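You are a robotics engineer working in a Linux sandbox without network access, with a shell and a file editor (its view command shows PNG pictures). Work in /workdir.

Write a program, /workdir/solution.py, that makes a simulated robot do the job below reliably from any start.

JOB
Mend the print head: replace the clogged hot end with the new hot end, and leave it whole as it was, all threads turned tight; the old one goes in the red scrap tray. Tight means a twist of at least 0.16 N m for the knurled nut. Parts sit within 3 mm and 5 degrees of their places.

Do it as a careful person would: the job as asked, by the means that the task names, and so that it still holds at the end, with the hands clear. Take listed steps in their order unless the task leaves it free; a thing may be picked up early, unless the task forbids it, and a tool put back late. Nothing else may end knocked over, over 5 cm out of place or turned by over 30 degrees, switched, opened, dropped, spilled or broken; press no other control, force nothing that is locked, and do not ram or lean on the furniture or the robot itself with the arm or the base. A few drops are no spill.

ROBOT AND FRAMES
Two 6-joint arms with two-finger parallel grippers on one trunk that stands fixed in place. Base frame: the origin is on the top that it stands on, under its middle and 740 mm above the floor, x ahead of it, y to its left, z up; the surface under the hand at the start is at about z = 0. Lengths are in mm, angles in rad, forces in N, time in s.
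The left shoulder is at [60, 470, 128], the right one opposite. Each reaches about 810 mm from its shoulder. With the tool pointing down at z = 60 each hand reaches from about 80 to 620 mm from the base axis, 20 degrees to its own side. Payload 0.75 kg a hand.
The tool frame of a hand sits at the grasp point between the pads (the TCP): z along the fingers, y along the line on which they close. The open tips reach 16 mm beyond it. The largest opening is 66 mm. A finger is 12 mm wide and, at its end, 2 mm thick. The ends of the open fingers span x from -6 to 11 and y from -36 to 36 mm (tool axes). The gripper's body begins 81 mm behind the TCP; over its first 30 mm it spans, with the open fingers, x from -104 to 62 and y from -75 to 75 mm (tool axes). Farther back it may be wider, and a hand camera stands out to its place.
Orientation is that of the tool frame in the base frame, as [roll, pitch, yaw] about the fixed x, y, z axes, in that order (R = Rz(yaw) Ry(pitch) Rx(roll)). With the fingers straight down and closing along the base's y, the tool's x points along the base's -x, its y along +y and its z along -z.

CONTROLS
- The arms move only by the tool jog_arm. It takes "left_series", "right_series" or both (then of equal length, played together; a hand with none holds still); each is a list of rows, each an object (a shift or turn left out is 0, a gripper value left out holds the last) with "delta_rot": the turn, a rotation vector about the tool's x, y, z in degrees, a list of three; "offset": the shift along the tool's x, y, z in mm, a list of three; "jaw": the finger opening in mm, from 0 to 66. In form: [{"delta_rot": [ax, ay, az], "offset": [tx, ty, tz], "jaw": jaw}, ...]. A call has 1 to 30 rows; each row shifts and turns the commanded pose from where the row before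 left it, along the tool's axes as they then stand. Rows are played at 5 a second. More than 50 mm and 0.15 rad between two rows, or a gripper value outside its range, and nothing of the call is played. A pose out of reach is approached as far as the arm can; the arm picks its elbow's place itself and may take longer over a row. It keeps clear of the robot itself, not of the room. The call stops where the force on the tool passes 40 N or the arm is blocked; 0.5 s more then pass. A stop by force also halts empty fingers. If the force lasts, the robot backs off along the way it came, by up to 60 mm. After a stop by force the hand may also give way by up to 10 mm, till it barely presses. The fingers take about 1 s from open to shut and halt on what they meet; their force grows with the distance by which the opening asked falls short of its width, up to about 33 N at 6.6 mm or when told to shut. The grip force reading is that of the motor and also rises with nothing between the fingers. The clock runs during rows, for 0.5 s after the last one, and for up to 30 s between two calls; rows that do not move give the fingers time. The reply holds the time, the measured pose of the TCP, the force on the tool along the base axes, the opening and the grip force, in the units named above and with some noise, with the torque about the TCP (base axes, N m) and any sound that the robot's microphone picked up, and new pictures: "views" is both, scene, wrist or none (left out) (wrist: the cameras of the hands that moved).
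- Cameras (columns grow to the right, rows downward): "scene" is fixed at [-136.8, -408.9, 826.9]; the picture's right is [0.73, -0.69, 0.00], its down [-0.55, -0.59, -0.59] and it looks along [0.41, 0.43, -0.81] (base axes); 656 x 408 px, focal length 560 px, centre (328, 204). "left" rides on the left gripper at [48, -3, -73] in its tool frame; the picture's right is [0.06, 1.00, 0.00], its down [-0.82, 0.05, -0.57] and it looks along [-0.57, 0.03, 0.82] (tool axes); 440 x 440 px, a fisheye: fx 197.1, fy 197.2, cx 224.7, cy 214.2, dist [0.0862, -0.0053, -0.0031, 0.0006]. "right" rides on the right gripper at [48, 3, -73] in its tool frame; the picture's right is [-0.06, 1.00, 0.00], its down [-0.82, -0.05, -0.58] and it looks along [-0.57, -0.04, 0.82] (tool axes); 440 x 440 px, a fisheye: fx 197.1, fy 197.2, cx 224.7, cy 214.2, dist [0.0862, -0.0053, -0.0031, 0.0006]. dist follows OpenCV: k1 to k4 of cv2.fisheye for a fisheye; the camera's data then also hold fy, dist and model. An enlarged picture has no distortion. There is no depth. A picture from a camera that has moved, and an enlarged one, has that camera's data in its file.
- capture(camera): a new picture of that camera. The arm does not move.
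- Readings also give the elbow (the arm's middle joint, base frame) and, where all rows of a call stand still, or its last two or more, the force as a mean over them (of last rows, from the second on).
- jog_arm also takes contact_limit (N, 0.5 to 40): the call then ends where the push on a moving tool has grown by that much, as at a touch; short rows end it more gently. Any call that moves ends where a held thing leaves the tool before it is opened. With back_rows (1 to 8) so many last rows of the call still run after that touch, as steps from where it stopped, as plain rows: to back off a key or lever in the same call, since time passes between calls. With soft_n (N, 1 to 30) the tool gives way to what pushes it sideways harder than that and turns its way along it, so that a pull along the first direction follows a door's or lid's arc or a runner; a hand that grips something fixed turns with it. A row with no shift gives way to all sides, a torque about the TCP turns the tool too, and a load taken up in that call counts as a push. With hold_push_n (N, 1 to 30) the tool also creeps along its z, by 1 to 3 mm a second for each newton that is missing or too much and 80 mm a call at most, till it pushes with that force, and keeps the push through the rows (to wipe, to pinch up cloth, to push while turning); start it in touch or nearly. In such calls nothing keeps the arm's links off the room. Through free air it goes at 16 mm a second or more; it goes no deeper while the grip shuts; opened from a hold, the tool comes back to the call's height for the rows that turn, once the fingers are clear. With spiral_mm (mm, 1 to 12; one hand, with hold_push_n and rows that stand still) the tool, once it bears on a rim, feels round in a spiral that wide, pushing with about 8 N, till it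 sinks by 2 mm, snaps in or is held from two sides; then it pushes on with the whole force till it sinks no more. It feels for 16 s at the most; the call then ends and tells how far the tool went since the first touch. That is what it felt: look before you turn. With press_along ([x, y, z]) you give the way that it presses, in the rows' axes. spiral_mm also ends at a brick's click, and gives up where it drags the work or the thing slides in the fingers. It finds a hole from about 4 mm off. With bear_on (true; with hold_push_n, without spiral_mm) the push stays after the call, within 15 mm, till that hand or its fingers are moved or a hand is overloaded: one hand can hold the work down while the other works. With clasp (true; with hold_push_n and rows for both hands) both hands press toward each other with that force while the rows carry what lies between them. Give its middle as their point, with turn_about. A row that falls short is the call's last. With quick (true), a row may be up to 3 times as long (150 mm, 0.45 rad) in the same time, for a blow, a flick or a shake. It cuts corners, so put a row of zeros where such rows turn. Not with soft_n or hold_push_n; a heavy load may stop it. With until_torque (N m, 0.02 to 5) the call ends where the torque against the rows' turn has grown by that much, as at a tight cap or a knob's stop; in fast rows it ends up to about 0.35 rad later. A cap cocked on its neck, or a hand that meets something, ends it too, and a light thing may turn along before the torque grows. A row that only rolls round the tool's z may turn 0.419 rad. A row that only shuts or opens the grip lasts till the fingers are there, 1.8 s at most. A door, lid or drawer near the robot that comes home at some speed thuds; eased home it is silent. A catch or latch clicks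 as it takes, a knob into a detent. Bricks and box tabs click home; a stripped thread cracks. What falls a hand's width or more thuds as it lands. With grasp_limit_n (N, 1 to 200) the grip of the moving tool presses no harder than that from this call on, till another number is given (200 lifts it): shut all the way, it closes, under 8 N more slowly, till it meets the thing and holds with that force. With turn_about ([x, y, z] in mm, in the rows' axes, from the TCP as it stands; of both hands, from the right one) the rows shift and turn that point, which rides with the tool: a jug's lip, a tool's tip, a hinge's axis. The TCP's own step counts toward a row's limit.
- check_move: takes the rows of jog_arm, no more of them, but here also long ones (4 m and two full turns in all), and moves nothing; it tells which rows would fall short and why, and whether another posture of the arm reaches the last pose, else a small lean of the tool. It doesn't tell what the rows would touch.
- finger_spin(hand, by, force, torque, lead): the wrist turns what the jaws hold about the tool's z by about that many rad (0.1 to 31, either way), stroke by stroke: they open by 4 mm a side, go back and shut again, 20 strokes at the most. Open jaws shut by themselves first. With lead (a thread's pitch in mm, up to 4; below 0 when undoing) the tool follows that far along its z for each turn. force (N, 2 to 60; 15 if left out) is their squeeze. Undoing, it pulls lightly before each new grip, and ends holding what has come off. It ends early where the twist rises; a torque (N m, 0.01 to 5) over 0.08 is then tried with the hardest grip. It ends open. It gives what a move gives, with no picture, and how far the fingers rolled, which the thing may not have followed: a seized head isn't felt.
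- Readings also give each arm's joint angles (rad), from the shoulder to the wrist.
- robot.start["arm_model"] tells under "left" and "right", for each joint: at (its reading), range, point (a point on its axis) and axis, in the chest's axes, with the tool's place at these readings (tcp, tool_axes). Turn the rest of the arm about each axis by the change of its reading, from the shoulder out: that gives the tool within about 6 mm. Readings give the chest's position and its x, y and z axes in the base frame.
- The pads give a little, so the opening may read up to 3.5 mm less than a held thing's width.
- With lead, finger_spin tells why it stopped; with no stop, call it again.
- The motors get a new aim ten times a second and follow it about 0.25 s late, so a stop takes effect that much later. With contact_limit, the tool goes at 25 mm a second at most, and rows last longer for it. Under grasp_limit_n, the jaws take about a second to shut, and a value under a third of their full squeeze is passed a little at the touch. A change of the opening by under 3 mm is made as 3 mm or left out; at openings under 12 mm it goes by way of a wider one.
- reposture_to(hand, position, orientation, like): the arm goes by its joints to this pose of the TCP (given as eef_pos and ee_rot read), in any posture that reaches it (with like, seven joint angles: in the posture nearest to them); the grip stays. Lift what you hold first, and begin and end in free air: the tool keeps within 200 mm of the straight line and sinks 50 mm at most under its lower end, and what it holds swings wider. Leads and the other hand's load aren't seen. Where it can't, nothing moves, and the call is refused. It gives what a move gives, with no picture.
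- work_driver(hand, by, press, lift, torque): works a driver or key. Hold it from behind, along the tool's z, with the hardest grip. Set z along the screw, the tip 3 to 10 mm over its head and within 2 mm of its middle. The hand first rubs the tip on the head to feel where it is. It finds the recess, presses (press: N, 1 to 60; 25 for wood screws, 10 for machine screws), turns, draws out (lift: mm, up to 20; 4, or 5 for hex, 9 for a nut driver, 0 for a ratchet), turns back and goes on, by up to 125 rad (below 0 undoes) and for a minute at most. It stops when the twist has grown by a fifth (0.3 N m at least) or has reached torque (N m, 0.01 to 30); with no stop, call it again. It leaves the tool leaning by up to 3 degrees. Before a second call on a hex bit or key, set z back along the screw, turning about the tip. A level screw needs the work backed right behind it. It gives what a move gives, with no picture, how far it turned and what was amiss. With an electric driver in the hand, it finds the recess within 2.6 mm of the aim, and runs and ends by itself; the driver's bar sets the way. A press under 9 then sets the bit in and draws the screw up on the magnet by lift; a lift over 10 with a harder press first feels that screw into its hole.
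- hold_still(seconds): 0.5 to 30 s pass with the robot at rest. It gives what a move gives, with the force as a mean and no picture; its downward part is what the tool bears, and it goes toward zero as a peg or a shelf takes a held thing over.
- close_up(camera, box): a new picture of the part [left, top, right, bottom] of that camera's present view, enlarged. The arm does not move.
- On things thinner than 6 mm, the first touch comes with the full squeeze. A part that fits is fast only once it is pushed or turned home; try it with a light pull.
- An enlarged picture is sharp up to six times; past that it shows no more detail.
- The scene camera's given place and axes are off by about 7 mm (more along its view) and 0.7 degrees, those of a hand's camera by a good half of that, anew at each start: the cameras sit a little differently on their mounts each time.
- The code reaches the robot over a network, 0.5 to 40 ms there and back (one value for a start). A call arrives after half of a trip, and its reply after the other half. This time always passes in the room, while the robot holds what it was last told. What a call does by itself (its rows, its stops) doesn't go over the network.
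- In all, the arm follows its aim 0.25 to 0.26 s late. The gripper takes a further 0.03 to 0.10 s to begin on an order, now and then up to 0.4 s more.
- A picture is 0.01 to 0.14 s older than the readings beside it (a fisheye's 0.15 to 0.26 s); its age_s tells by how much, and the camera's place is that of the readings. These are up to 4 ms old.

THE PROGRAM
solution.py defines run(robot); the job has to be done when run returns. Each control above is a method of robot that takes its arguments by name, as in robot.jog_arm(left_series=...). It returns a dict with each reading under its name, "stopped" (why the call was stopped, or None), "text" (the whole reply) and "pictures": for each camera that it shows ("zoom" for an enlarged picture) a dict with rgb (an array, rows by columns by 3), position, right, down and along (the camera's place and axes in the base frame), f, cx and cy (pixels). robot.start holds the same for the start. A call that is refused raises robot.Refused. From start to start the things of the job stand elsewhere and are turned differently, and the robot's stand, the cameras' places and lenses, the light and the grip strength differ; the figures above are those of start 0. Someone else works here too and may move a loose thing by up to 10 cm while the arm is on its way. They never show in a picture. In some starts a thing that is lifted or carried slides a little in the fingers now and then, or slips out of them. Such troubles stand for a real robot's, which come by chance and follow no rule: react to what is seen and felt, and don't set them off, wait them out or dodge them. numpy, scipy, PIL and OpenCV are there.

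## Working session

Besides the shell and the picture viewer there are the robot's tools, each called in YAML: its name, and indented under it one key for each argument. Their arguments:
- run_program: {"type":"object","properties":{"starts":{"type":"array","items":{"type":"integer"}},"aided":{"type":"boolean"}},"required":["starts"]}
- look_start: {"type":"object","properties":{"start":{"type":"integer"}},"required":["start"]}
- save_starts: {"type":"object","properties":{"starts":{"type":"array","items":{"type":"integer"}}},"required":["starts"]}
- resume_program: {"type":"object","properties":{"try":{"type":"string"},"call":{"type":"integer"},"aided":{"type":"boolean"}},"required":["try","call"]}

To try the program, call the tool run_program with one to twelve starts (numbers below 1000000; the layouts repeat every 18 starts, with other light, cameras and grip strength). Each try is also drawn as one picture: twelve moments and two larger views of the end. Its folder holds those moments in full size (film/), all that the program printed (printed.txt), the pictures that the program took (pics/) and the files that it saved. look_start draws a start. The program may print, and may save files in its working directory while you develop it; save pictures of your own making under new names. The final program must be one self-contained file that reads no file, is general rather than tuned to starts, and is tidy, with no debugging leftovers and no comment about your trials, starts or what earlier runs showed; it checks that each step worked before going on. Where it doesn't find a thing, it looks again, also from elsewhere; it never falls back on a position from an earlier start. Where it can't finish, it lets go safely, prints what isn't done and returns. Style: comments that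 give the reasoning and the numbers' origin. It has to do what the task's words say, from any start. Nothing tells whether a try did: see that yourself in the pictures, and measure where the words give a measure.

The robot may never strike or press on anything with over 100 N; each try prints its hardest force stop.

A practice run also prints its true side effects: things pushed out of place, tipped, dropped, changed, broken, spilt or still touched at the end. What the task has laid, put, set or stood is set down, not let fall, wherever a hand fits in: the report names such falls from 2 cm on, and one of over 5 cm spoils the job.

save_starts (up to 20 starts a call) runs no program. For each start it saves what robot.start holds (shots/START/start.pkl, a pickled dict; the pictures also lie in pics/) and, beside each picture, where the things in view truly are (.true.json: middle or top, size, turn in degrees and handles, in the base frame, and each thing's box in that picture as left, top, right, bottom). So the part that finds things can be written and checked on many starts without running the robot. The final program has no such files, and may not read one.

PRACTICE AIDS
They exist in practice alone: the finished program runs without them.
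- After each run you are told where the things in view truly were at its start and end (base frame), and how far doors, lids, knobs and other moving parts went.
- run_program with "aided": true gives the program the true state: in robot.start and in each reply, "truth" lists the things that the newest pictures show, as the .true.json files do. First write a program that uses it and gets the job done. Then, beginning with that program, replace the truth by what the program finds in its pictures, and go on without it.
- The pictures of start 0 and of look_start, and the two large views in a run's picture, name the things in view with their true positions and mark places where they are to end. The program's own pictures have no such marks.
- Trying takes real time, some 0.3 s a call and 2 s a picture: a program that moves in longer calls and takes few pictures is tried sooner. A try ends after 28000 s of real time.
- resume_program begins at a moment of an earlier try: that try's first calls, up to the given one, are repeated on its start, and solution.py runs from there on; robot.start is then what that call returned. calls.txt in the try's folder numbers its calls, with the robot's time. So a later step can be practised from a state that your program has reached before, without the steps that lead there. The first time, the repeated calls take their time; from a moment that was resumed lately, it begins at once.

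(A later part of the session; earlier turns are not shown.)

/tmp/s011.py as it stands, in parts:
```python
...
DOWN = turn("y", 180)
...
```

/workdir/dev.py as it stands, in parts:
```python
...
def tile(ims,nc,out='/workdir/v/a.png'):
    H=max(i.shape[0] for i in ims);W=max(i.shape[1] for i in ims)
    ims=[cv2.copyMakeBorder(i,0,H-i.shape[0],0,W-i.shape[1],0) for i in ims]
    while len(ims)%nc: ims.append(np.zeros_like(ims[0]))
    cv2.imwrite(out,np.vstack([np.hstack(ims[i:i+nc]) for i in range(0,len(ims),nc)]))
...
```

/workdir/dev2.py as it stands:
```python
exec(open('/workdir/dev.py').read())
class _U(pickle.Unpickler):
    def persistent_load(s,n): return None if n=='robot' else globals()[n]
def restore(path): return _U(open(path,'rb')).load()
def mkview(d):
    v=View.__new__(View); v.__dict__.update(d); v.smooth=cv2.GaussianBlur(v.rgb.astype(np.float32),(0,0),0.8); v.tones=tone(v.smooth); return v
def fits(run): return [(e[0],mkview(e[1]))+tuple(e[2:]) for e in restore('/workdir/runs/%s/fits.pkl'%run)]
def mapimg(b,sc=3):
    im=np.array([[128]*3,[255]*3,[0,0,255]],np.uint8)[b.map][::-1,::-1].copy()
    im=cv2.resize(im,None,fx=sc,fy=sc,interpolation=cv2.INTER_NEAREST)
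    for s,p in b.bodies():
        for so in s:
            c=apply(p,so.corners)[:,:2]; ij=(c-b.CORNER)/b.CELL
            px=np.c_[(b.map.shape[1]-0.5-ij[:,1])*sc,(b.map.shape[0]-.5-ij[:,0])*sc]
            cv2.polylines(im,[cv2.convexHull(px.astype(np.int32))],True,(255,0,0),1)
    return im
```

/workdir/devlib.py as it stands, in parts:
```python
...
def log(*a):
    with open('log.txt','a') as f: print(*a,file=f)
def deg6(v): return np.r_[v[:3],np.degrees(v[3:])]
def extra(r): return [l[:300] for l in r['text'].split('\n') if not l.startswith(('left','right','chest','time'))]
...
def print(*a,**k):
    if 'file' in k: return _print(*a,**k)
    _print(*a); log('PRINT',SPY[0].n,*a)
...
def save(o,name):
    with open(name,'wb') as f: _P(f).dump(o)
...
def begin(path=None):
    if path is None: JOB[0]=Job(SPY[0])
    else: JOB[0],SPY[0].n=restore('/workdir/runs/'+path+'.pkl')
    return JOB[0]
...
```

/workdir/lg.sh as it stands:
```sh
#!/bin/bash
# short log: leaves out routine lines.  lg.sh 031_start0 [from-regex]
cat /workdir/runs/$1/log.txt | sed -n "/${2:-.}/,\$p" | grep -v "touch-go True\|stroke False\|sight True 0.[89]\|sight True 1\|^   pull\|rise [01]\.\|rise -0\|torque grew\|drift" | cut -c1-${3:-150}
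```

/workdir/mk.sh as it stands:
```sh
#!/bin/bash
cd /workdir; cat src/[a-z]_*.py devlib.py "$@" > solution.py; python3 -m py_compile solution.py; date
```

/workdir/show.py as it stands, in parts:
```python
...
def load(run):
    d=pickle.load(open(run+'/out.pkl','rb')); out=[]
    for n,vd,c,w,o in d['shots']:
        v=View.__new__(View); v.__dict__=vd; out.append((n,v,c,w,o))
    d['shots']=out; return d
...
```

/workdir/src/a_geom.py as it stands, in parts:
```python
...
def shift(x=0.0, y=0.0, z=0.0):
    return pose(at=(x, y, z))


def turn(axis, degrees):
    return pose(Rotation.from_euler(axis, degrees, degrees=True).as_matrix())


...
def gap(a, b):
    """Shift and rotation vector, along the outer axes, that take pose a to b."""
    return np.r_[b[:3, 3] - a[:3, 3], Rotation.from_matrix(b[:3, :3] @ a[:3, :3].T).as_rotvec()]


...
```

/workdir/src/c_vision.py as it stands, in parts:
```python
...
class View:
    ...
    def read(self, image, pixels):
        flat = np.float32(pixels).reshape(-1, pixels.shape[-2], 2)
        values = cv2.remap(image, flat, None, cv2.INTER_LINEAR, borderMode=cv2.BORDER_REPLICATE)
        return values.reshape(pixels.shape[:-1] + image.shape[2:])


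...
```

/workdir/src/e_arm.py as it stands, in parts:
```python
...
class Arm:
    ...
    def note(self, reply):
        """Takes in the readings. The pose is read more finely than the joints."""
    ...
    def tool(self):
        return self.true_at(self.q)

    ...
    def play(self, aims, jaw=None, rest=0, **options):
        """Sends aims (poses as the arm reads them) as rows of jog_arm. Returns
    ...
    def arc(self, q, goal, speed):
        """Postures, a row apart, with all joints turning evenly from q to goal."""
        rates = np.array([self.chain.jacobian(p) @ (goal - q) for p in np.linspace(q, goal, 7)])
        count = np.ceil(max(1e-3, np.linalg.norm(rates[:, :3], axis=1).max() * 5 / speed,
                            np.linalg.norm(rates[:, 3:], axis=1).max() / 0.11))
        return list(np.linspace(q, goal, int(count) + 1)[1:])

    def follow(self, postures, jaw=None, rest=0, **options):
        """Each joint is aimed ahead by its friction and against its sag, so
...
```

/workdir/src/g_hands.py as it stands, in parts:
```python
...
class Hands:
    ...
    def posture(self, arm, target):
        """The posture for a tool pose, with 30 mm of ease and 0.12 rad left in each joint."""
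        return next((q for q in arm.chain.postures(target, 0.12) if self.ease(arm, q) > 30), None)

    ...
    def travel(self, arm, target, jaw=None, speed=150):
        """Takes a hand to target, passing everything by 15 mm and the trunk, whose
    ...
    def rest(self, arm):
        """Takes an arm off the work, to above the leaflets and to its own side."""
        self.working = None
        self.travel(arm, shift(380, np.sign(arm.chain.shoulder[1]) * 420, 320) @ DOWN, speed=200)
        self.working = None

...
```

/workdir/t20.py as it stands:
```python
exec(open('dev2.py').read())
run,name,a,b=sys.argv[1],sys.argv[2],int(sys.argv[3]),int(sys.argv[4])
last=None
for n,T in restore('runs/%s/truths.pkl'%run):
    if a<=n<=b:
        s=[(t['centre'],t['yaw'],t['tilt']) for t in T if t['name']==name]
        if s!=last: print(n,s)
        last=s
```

```bash
cd /workdir; cat > t24.py <<'E'
exec(open('dev2.py').read())
for run in sys.argv[1:]:
  for k in range(1,11):
    p='runs/%s/ck_s%d.pkl'%(run,k)
    if not os.path.exists(p): continue
    j,n=restore(p); a=j.right
    print(run,k,n,'sag',(a.sag*1e3).round(0),'aim-read',deg6(gap(a.reading,a.aim)).round(1),'q',a.q.round(2))
print(a.reply['text'][:900])
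E
python3 t24.py 031_start8; sed -n 528,546p runs/031_start8/calls.txt;  python3 t20.py 031_start8 "knurled nut" 529 545; grep -h "touch-go" runs/031_start*/log.txt | awk '{gsub(/[\[\]]/," "); if (sqrt($5*$5+$6*$6+$7*$7)>4.5) print}' | cut -c1-100
```

```text
031_start8 1 12 sag [ 7. 10. -0.  4. -0.  3.] aim-read [-2.9 -7.1  6.8 -0.3 -1.1  0. ] q [ 0.21 -0.08  1.35 -0.05  1.87  0.21]
031_start8 2 118 sag [  3.   6.   1. -16.   3.   5.] aim-read [-1.1  4.1  8.2  1.6  0.5 -0.6] q [ 1.47  0.21  1.86 -0.02  1.13 -2.42]
031_start8 3 202 sag [  1.  26. -17. -11.  11.   6.] aim-read [-2.5  2.6 17.8  2.1 -0.1  0.4] q [ 1.23  0.88  0.73 -0.06  1.53 -0.07]
031_start8 4 225 sag [  1.   4.   0. -14.   4.  20.] aim-read [-2.8  4.1  5.3  1.3  0.5  0.6] q [ 1.49 -0.11  2.23 -0.07  1.04 -0.12]
031_start8 5 248 sag [ -2. -12.   9.  -6.  -4.   9.] aim-read [ 3.3  4.4  3.9  0.5 -0.2 -0.1] q [ 0.89 -0.25  2.4   0.08  0.88  2.28]
031_start8 6 369 sag [-2. -3.  8. -6.  2.  8.] aim-read [-0.8  1.   1.3  0.5  0.3  0.7] q [ 1.3   0.35  1.24 -0.07  1.58  0.03]
031_start8 7 414 sag [  2.   8.   2. -10.   1.   6.] aim-read [-2.8  1.7 11.7  1.5  0.2  0.3] q [ 1.29  0.32  1.27 -0.06  1.56  0.03]
031_start8 8 529 sag [ -1.   2.   7. -12.  -4.  10.] aim-read [ 0.2 -0.7  9.4  0.3 -0.1 -1.5] q [ 1.27  0.24  1.49 -0.04  1.41  0.21]
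time: 841.1
left_eef_pos: [390.1, 420.9, 313.7]
left_ee_rot: [-3.108, -0.014, 3.124]
left_force: [0.2, -0.5, 0.8]
left_wrist_torque: [0.05, 0.03, -0.01]
left_gripper_width: 29.6
left_grip_force: 0.0
left_joint angles: [0.127, -0.04, 0.0, 1.332, 0.037, 1.861, 0.12]
left_elbow: [107.0, 463.9, 429.9]
right_eef_pos: [195.5, -65.4, 158.6]
right_ee_rot: [-3.105, 0.012, -2.075]
right_force: [0.3, 1.3, -3.9]
right_wrist_torque: [0.07, -0.08, -0.12]
right_gripper_width: 34.6
right_grip_force: 0.1
right_joint angles: [1.265, 0.241, 0.0, 1.487, -0.038, 1.408, 0.206]
right_elbow: [99.0, -347.0, 405.0]
right joints allow a turn about the tool's z of: [2.793, -3.142]
chest position: [-0.1, 0.0, 128.1]
chest axes: [[1.0, 0.0, 0.0], [0.0, 1.0, 0.0], [0.0, 0.0, 1.0]]
stops so far: 1, the hardest at 40 N
528 839.8 s jog_arm
529 841.1 s jog_arm
530 846.3 s jog_arm
531 846.3 s close_up
532 848.2 s jog_arm
533 848.2 s close_up
534 849.3 s jog_arm
535 850.3 s jog_arm
536 852.0 s jog_arm
537 852.9 s jog_arm
538 853.8 s jog_arm
539 854.8 s jog_arm
540 855.7 s jog_arm
541 856.6 s jog_arm
542 857.6 s jog_arm
543 858.9 s jog_arm
544 861.2 s jog_arm
545 868.0 s jog_arm
546 868.1 s close_up
529 [([257.0, 64.0, 8.0], -3.0, 0), ([191.0, -68.0, 116.0], 60.0, 0)]
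544 [([259.0, 68.0, 37.0], -2.0, 1), ([191.0, -68.0, 116.0], 60.0, 0)]
545 [([192.0, -11.0, 140.0], 159.0, 1), ([191.0, -68.0, 116.0], 60.0, 0)]
  206 touch-go True miss  -0.7 -0.6 -5.6 -0.7  0.3 -0.2  F   0.5  0.7 -5.4 
  279 touch-go True miss   -0.9   2.  -12.3   1.    0.8   0.1  F   0.5  0.2 -6.8 
  192 touch-go True miss   0.3 -0.4 -4.8 -0.1  0.2 -0.2  F  -0.4  0.7 -5.4 
  221 touch-go True miss   0.2  1.1 -4.4 -0.3  0.2 -0.1  F   0.   0.1 -6.8 
  277 touch-go True miss   4.2  2.5 -0.7  0.4 -0.6  0.3  F   1.4 -0.5  2.9 
  231 touch-go True miss   4.2 -2.1 -2.3 -0.3 -0.6 -1.1  F   0.3 -1.3 -6.5 
  258 touch-go True miss   2.7  3.9 -1.7  1.  -0.9 -0.6  F  -0.3  7.4 15.4 
  266 touch-go True miss   4.1 -0.  -4.6  0.5 -0.9  0.1  F   1.3  1.7 -6.5 
  326 touch-go True miss   0.7  0.7 -7.4  0.4  1.1  0.4  F  -0.8  1.1 -5.7 
  536 touch-go True miss   0.2  9.  14.9  2.  -0.2  1.   F  1.4 3.2 2.1 
  544 touch-go True miss   1.4  4.3 -1.3  0.5 -0.1  0.6  F   0.   1.  -4.5 
```

```bash
cd /workdir; python3 t24.py 031_start0 031_start1 031_start12 031_start16 | grep sag
```

```text
031_start0 1 14 sag [ 1. 10. -0.  4.  5.  7.] aim-read [-1.5 -2.3  5.5 -0.1 -1.2  0.4] q [ 0.11 -0.09  1.34  0.05  1.87  0.13]
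031_start0 2 108 sag [  2.   9.   0. -17.   1.  15.] aim-read [-3.   4.4  9.6  1.8  0.7  0.5] q [ 1.43  0.13  1.98  0.06  1.05 -2.41]
031_start0 3 199 sag [  2.   6.  -3. -18.   2.  23.] aim-read [0.  3.  5.9 1.3 0.6 0.1] q [ 1.41 -0.05  2.2   0.07  1.01 -2.47]
031_start0 4 214 sag [ 2. -7. 10. -5.  2.  8.] aim-read [ 5.   1.9  4.5  0.2 -0.5  0.4] q [ 0.45 -0.3   2.41  0.06  1.   -1.12]
031_start0 5 238 sag [ 1. -5.  5. -4. -6. 11.] aim-read [ 3.2  2.2  4.7  0.6 -0.3  0.2] q [ 0.78 -0.15  2.3   0.22  0.96  1.67]
031_start1 1 13 sag [ 0.  6.  8.  4. -2.  0.] aim-read [-1.6  0.3  8.4 -0.4 -1.  -0.1] q [ 0.1  -0.07  1.33  0.06  1.88  0.12]
031_start1 2 102 sag [ -0.  15. -11.  -9.   8.   2.] aim-read [-3.8  3.4 11.6  2.   0.3  0.4] q [1.4  0.66 1.12 0.04 1.38 0.82]
031_start1 3 195 sag [ -0.  12.  -2. -12.   7.   6.] aim-read [-5.   5.2 17.8  2.2  0.5  0.5] q [1.47 0.82 0.81 0.04 1.49 0.31]
031_start1 4 211 sag [  5.   1.   1. -12.   7.  12.] aim-read [1.8 4.8 7.2 1.6 0.4 0.2] q [1.34 0.11 1.96 0.05 1.09 0.81]
031_start1 5 234 sag [  1. -11.   4.  -1.   4.   3.] aim-read [ 5.   1.7  2.7  0.4 -0.6 -0.3] q [ 0.72 -0.13  2.27  0.19  0.93  2.14]
031_start12 1 12 sag [ 0.  6. 13.  4. -5. -1.] aim-read [-2.3  1.6  8.8 -0.4 -1.   0.2] q [ 0.18 -0.09  1.35 -0.05  1.88  0.18]
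031_start12 2 102 sag [  2.  12.  -2. -11.   3.   7.] aim-read [-0.8  3.6 14.9  2.1  0.5  0.2] q [ 1.39  0.52  1.38 -0.06  1.31 -2.85]
031_start12 3 209 sag [  1.  -1.   1. -11.   1.  11.] aim-read [-1.2  3.9  4.6  1.   0.3  0.5] q [ 1.25 -0.06  2.21 -0.06  1.01 -2.53]
031_start12 4 228 sag [  3.  12.  -5. -13.   6.  15.] aim-read [-1.7  3.   9.1  1.6  0.3  0.5] q [ 1.43  0.18  1.86 -0.07  1.13 -0.1 ]
031_start12 5 249 sag [ 3. -2.  3.  5. -3.  2.] aim-read [ 4.5 -0.5  5.   0.1 -0.9 -0.3] q [ 0.6  -0.21  2.37  0.1   0.93  2.05]
031_start16 1 12 sag [ 0.  9.  2.  1.  1. -2.] aim-read [-2.  -1.1  6.9  0.1 -1.1 -0.2] q [ 0.19 -0.08  1.35 -0.06  1.88  0.19]
031_start16 2 108 sag [ -2.   5.  -1. -12.   5.   9.] aim-read [-2.3  4.9  6.5  1.6 -0.1  0.4] q [ 1.26 -0.01  2.17 -0.06  1.02 -2.44]
031_start16 3 198 sag [ -2.  18. -11. -12.  14.   8.] aim-read [-3.9  3.8 15.7  2.3  0.2  0.2] q [ 1.4   0.52  1.4  -0.07  1.22  0.25]
031_start16 4 218 sag [  1.   5.   2. -16.   8.  22.] aim-read [-2.6  4.6  6.   1.3  0.5  0.6] q [ 1.47 -0.24  2.37 -0.08  1.03 -0.09]
031_start16 5 240 sag [ 5. -5.  4. -2. -1. 12.] aim-read [ 5.2  0.7  4.4  0.5 -0.7 -0.1] q [ 0.59 -0.22  2.38  0.12  0.93  2.  ]
```

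```bash
cd /workdir; python3 - <<'E'
import pickle,numpy as np
np.set_printoptions(precision=3,suppress=True,linewidth=200)
for k in range(0,18,3):
    s=pickle.load(open('shots/%d/start.pkl'%k,'rb')); print(k,s['right_eef_pos'],s['right_ee_rot'],s['left_eef_pos'],s['left_ee_rot'])
E
cat > e35.py <<'E'
def run2(robot):
    j=begin(); a=j.right
    def show(t): log(t,'t %.1f'%robot.t,'read-aim',deg6(gap(a.aim,a.reading)).round(1))
    def sync(aim):
        r=a.note(robot.reposture_to(hand='right',position=aim[:3,3].tolist(),orientation=Rotation.from_matrix(aim[:3,:3]).as_euler('xyz').tolist(),like=a.reply['right_joint angles'])); a.aim=aim
        return r
    j.rest(j.arms['left'])
    P=shift(250,-200,240)@DOWN
    j.travel(a,P); show('travel'); A=a.aim
    for k in range(2):
        r=sync(A); show('sync'); 
        a.play([A],rest=3); show('still')
    log(extra(r))
    # up and down, without and with a sync
    for dz in (30,-30):
        a.play([shift(z=dz)@A,A],rest=3); show('back from %d'%dz)
    sync(A); show('sync')
    for dz in (30,-30):
        a.play([shift(z=dz)@A,A],rest=3); show('back from %d'%dz)
    # sweep for the gravity model: each joint comes from both sides
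    D=[]; rng=np.random.default_rng(0)
    for side in ('right','left'):
        a=j.arms[side]; sg=np.sign(a.chain.shoulder[1])
        if side=='left':
            j.travel(a,shift(300,200,260)@DOWN); r=a.note(robot.reposture_to(hand=side,position=a.aim[:3,3].tolist(),orientation=Rotation.from_matrix(a.aim[:3,:3]).as_euler('xyz').tolist(),like=a.reply[side+'_joint angles']))
        for x,y,z,lean,roll in [(200,-250,200,0,0),(170,-150,200,0,90),(200,-50,230,0,-90),(220,50,220,0,0),(260,70,200,0,140),(300,-100,240,0,-140),(230,-60,240,74,90),(230,-160,240,74,90),(200,-100,330,0,0),(130,-280,160,0,0)]:
            T=shift(x,-sg*y,z)@turn('x',-sg*lean)@turn('z',-sg*roll)@DOWN
            q=j.posture(a,T)
            if q is None: log('no',x,y,z); continue
            a.follow(a.arc(a.q,q,150))
            for s in (1,-1):
                a.play([a.chain.tool(q+s*0.015),a.chain.tool(q+s*.04),a.chain.tool(q+s*0.015),a.chain.tool(q)],rest=4); D.append((side,q,a.q,s))
        j.working=a; j.rest(a)
    save(D,'sweep.pkl')
E
./mk.sh e35.py
```

```text
0 [329.3, -257.7, 272.8] [-3.131, -0.016, -3.136] [285.5, 43.5, 270.5] [3.122, -0.011, 3.135]
3 [289.9, -203.7, 310.7] [-3.13, -0.012, -3.137] [281.5, 64.1, 270.6] [3.122, -0.011, 3.137]
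6 [325.4, -423.2, 273.8] [-3.138, -0.016, -3.141] [395.8, 469.3, 266.5] [3.14, -0.019, -3.138]
9 [301.3, -362.2, 295.3] [-3.134, -0.016, -3.14] [396.0, 469.9, 287.9] [3.138, -0.019, 3.136]
12 [318.1, -271.7, 273.3] [-3.129, -0.014, -3.138] [396.1, 471.8, 267.5] [-3.14, -0.019, 3.14]
15 [277.5, -220.1, 323.9] [-3.13, -0.012, -3.136] [279.1, 74.5, 270.7] [3.122, -0.012, 3.136]
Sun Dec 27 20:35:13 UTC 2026
```

run_program:
  starts: [1]
  aided: true

```text
start 1: the program ran to its end; ended at 157 s after 58 calls; force stops 0; side effects: none; picture: runs/035_start1/film.png
truly, at the start (base frame, mm): new hot end middle [260.0, 49.0, 12.0], turned 128.0 degrees; extruder middle [248.0, -40.0, 94.0], turned -90.0 degrees; knurled nut middle [241.0, -12.0, 116.0], turned -90.0 degrees; knurled nut middle [241.0, -68.0, 116.0], turned -90.0 degrees; scrap top [256.0, -215.0, 4.0], turned -87.0 degrees; red scrap tray middle [256.0, -215.0, 16.0], turned -87.0 degrees; spacer middle [303.0, 218.0, 6.0], turned -99.0 degrees; planet gear middle [234.0, 221.0, 11.0], turned -72.0 degrees; spacer middle [372.0, 217.0, 6.0], turned -101.0 degrees; print head leaflet middle [566.0, -91.0, 133.0], turned -103.0 degrees; crank middle [438.0, 209.0, 16.0], turned -82.0 degrees; planet gear middle [302.0, 286.0, 11.0], turned -77.0 degrees; planet gear middle [239.0, 287.0, 11.0], turned -115.0 degrees; spacer middle [371.0, 284.0, 6.0], turned -92.0 degrees; thumb nut middle [437.0, 280.0, 8.0], turned -90.0 degrees; brass bush middle [303.0, 350.0, 11.0], turned -109.0 degrees
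truly, at the end (base frame, mm): new hot end middle [260.0, 49.0, 12.0], turned 128.0 degrees; extruder middle [248.0, -40.0, 94.0], turned -90.0 degrees; knurled nut middle [241.0, -12.0, 116.0], turned -90.0 degrees; knurled nut middle [241.0, -68.0, 116.0], turned -90.0 degrees; scrap top [256.0, -215.0, 4.0], turned -87.0 degrees; sun gear middle [365.0, 415.0, 24.0], turned -72.0 degrees; thumb nut middle [430.0, 412.0, 8.0], turned -90.0 degrees; thumb nut middle [366.0, 350.0, 8.0], turned -90.0 degrees; brass bush middle [304.0, 411.0, 11.0], turned -76.0 degrees; large bearing middle [438.0, 350.0, 4.0], turned -83.0 degrees; brass bush middle [303.0, 350.0, 11.0], turned -109.0 degrees; spacer middle [371.0, 284.0, 6.0], turned -92.0 degrees; thumb nut middle [437.0, 280.0, 8.0], turned -90.0 degrees; gearbox base middle [299.0, 540.0, 32.0], turned -90.0 degrees; planet gear middle [302.0, 286.0, 11.0], turned -77.0 degrees; large bearing middle [235.0, 415.0, 4.0], turned -97.0 degrees
```

```bash
cd /workdir; cut -c1-250 runs/035_start1/log.txt; python3 - <<'E'
exec(open('dev2.py').read())
D=restore('runs/035_start1/sweep.pkl')
for a,b in zip(D[::2],D[1::2]): print(a[0],a[1].round(2),'sag',(((a[2]+b[2])/2-a[1])*1e3).round(),'half band',((a[2]-b[2])/2*1e3).round())
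E
```

```text
travel t 5.4 read-aim [ 1.9  2.5 -0.7 -0.3 -0.1 -0.1]
sync t 6.1 read-aim [-0.1  1.6 -4.8 -0.6  0.5 -0.1]
still t 7.5 read-aim [-0.2  1.5 -5.  -0.6  0.6 -0.1]
sync t 8.2 read-aim [-0.2  1.4 -5.1 -0.7  0.6 -0.1]
still t 9.5 read-aim [-0.2  1.3 -5.2 -0.7  0.6 -0.1]
[]
back from 30 t 11.1 read-aim [ 0.2  1.9 -4.8 -0.5  0.5 -0. ]
back from -30 t 12.6 read-aim [ -2.   -1.1 -11.   -1.3   1.   -0. ]
sync t 13.3 read-aim [ -1.6  -0.8 -10.2  -1.3   1.   -0. ]
back from 30 t 14.9 read-aim [-0.2  1.2 -1.5 -0.6  0.6  0. ]
back from -30 t 16.4 read-aim [-1.3 -0.7 -7.6 -1.2  1.  -0. ]
no 200 -250 200
no 220 50 220
no 260 70 200
no 230 -160 240
no 130 -280 160
no 220 50 220
no 260 70 200
right [ 1.24 -0.06  1.74 -0.    1.47 -0.33] sag [-0. 12. 12.  3. -1.  0.] half band [5. 9. 4. 2. 5. 5.]
right [1.25 0.3  1.17 0.   1.68 2.82] sag [-4. 10. 25.  1. -8. -0.] half band [ 7. 13.  8. -0. -1.  4.]
right [ 1.    0.29  1.14 -0.    1.71 -2.84] sag [ 2. 15.  9.  3.  2.  5.] half band [ 4. 11. 10.  0. -3.  4.]
right [ 0.91 -0.16  2.21  1.75  0.64 -2.  ] sag [ 1. 10. 15.  2. -2. -5.] half band [12.  6.  5.  2. -3.  8.]
right [1.21 0.21 0.95 0.   1.99 1.21] sag [ 0. 20. -5. -1.  6. -1.] half band [ 7. 14. -1. -1.  3.  3.]
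left [-1.   -0.32  2.   -0.    1.46 -1.  ] sag [-2.  5. 12. -1.  1. -1.] half band [5. 8. 8. 3. 5. 4.]
left [-1.24 -0.06  1.74  0.    1.47  0.33] sag [ 2. 11. 13. -2. -5.  3.] half band [6. 9. 5. 2. 5. 6.]
left [-1.25  0.3   1.17 -0.    1.68 -2.82] sag [-1. 19.  5.  2. -1. -0.] half band [ 5. 10.  7.  1.  1.  7.]
left [-1.    0.29  1.14  0.    1.71  2.84] sag [ 3. 14. 22.  0. -8.  0.] half band [ 3.  5. 15.  2. -3.  6.]
left [-0.91 -0.16  2.21 -1.75  0.64  2.  ] sag [-1. 15. 12. -3. -5.  4.] half band [ 5.  7.  7.  5. -2.  2.]
left [-0.61 -0.4   2.43 -1.56  0.91  1.94] sag [10.  9. 20. -1.  8. 18.] half band [12.  4.  4.  6.  5. -1.]
left [-1.21  0.21  0.94 -0.    1.99 -1.21] sag [ 4. 14. 18. -4. -6.  2.] half band [ 3.  8. 10.  5.  0.  3.]
left [-1.22 -0.5   2.27 -0.    1.37 -1.22] sag [-7. -0. 21. -4. -6. -8.] half band [4. 4. 6. 2. 6. 0.]
```

```bash
cd /workdir; ./lg.sh 031_start10 "== s3" 200 | head -30; python3 t20.py 031_start10 "extruder" 195 225; sed -n 203,216p runs/031_start10/calls.txt | tr '\n' ';'; grep -l "left the tool" runs/*/log.txt; ls runs/031_start10/film; python3 - <<'E'
import json
for t in json.load(open('/workdir/shots/0/pics/000_scene.true.json')) if True else []:
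    print(t if isinstance(t,str) else (t['name'],t['centre'],t['size']))
E
```

```text
== s3 call 185 t 295
  191 take right extruder w55.3 cost 0.0 at [182. -41.  76.]
   STOP 193 stopped in row 6 (right hand): the held thing left the tool; the commanded pose is now the measured one [-0.4, -1.6, -1.2] [0.14, -0.02, -0.04]
PRINT 193 trying again: the extruder slipped out of the fingers
  208 sight False 0.76 n37 [ 0.  -0.4  0.1 -0.1  0.  -0. ]
PRINT 213 trying again: the extruder is not to be seen
  228 sight False 0.76 n37 [-0.  -0.2  0.  -0.   0.  -0. ]
PRINT 233 trying again: the extruder is not to be seen
  248 sight False 0.76 n37 [ 0.1 -0.3  0.1 -0.1  0.   0. ]
PRINT 253 trying again: the extruder is not to be seen
PRINT 253 not done: take off the extruder; put the clogged hot end in the tray; fit the new hot end; put the extruder back; screw on the first nut; screw on the second nut; check the print head
195 [([45.0, -78.0, 18.0], -114.0, 173)]
203 332.3 s jog_arm;204 336.6 s jog_arm;205 336.7 s capture;206 340.9 s jog_arm;207 344.1 s jog_arm;208 344.1 s capture;209 347.3 s jog_arm;210 351.5 s jog_arm;211 351.6 s capture;212 355.7 s jog_arm;213 355.7 s capture;214 358.2 s jog_arm;215 358.2 s capture;216 361.9 s jog_arm;runs/031_start10/log.txt
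runs/033_start1/log.txt
00_0s.png
01_26s.png
02_49s.png
03_68s.png
04_95s.png
05_124s.png
06_160s.png
07_199s.png
08_252s.png
09_299s.png
10_373s.png
11_445s.png
time_s
things
```

```bash
cd /workdir; cat > t21.py <<'E'
exec(open('dev2.py').read())
ims=[]
F=fits('031_start8')
for n in (416,418,424):
    e=max([e for e in F if e[0]==n],key=lambda e:e[-2]); ims.append(e[1].rgb[...,::-1].copy())
e=[e for e in fits('031_start0') if e[0]==255][0]; ims.append(cv2.resize(e[1].rgb[100:210,50:160,::-1],None,fx=4,fy=4,interpolation=cv2.INTER_CUBIC))
E=[e for e in F if len(e[2])==5 and e[2][1].stuff=='teal']
for e in (E[0],E[-1]): ims.append(e[1].rgb[...,::-1].copy())
e=[e for e in fits('031_start1') if e[0]==264][0]; ims.append(cv2.resize(e[1].rgb[90:200,0:110,::-1],None,fx=4,fy=4,interpolation=cv2.INTER_CUBIC))
ims.append(cv2.resize(cv2.imread(sorted(glob.glob('runs/031_start10/film/11*'))[0]),None,fx=.67,fy=.67))
tile(ims,4)
for t in json.load(open('shots/0/pics/000_scene.true.json'))['things']: print(t['name'],t['centre'],t['size'])
E
python3 t21.py | sort -u -k1,2
```

```text
extruder [198.0, -40.0, 94.0] [78.0, 56.0, 36.0]
knurled nut [191.0, -12.0, 116.0] [25.0, 25.0, 15.0]
new hot end [278.0, 55.0, 12.0] [28.0, 28.0, 76.0]Traceback (most recent call last):
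  File "/workdir/t21.py", line 12, in <module>
    for t in json.load(open('shots/0/pics/000_scene.true.json'))['things']: print(t['name'],t['centre'],t['size'])
                                                                                            ~^^^^^^^^^^
KeyError: 'centre'
```

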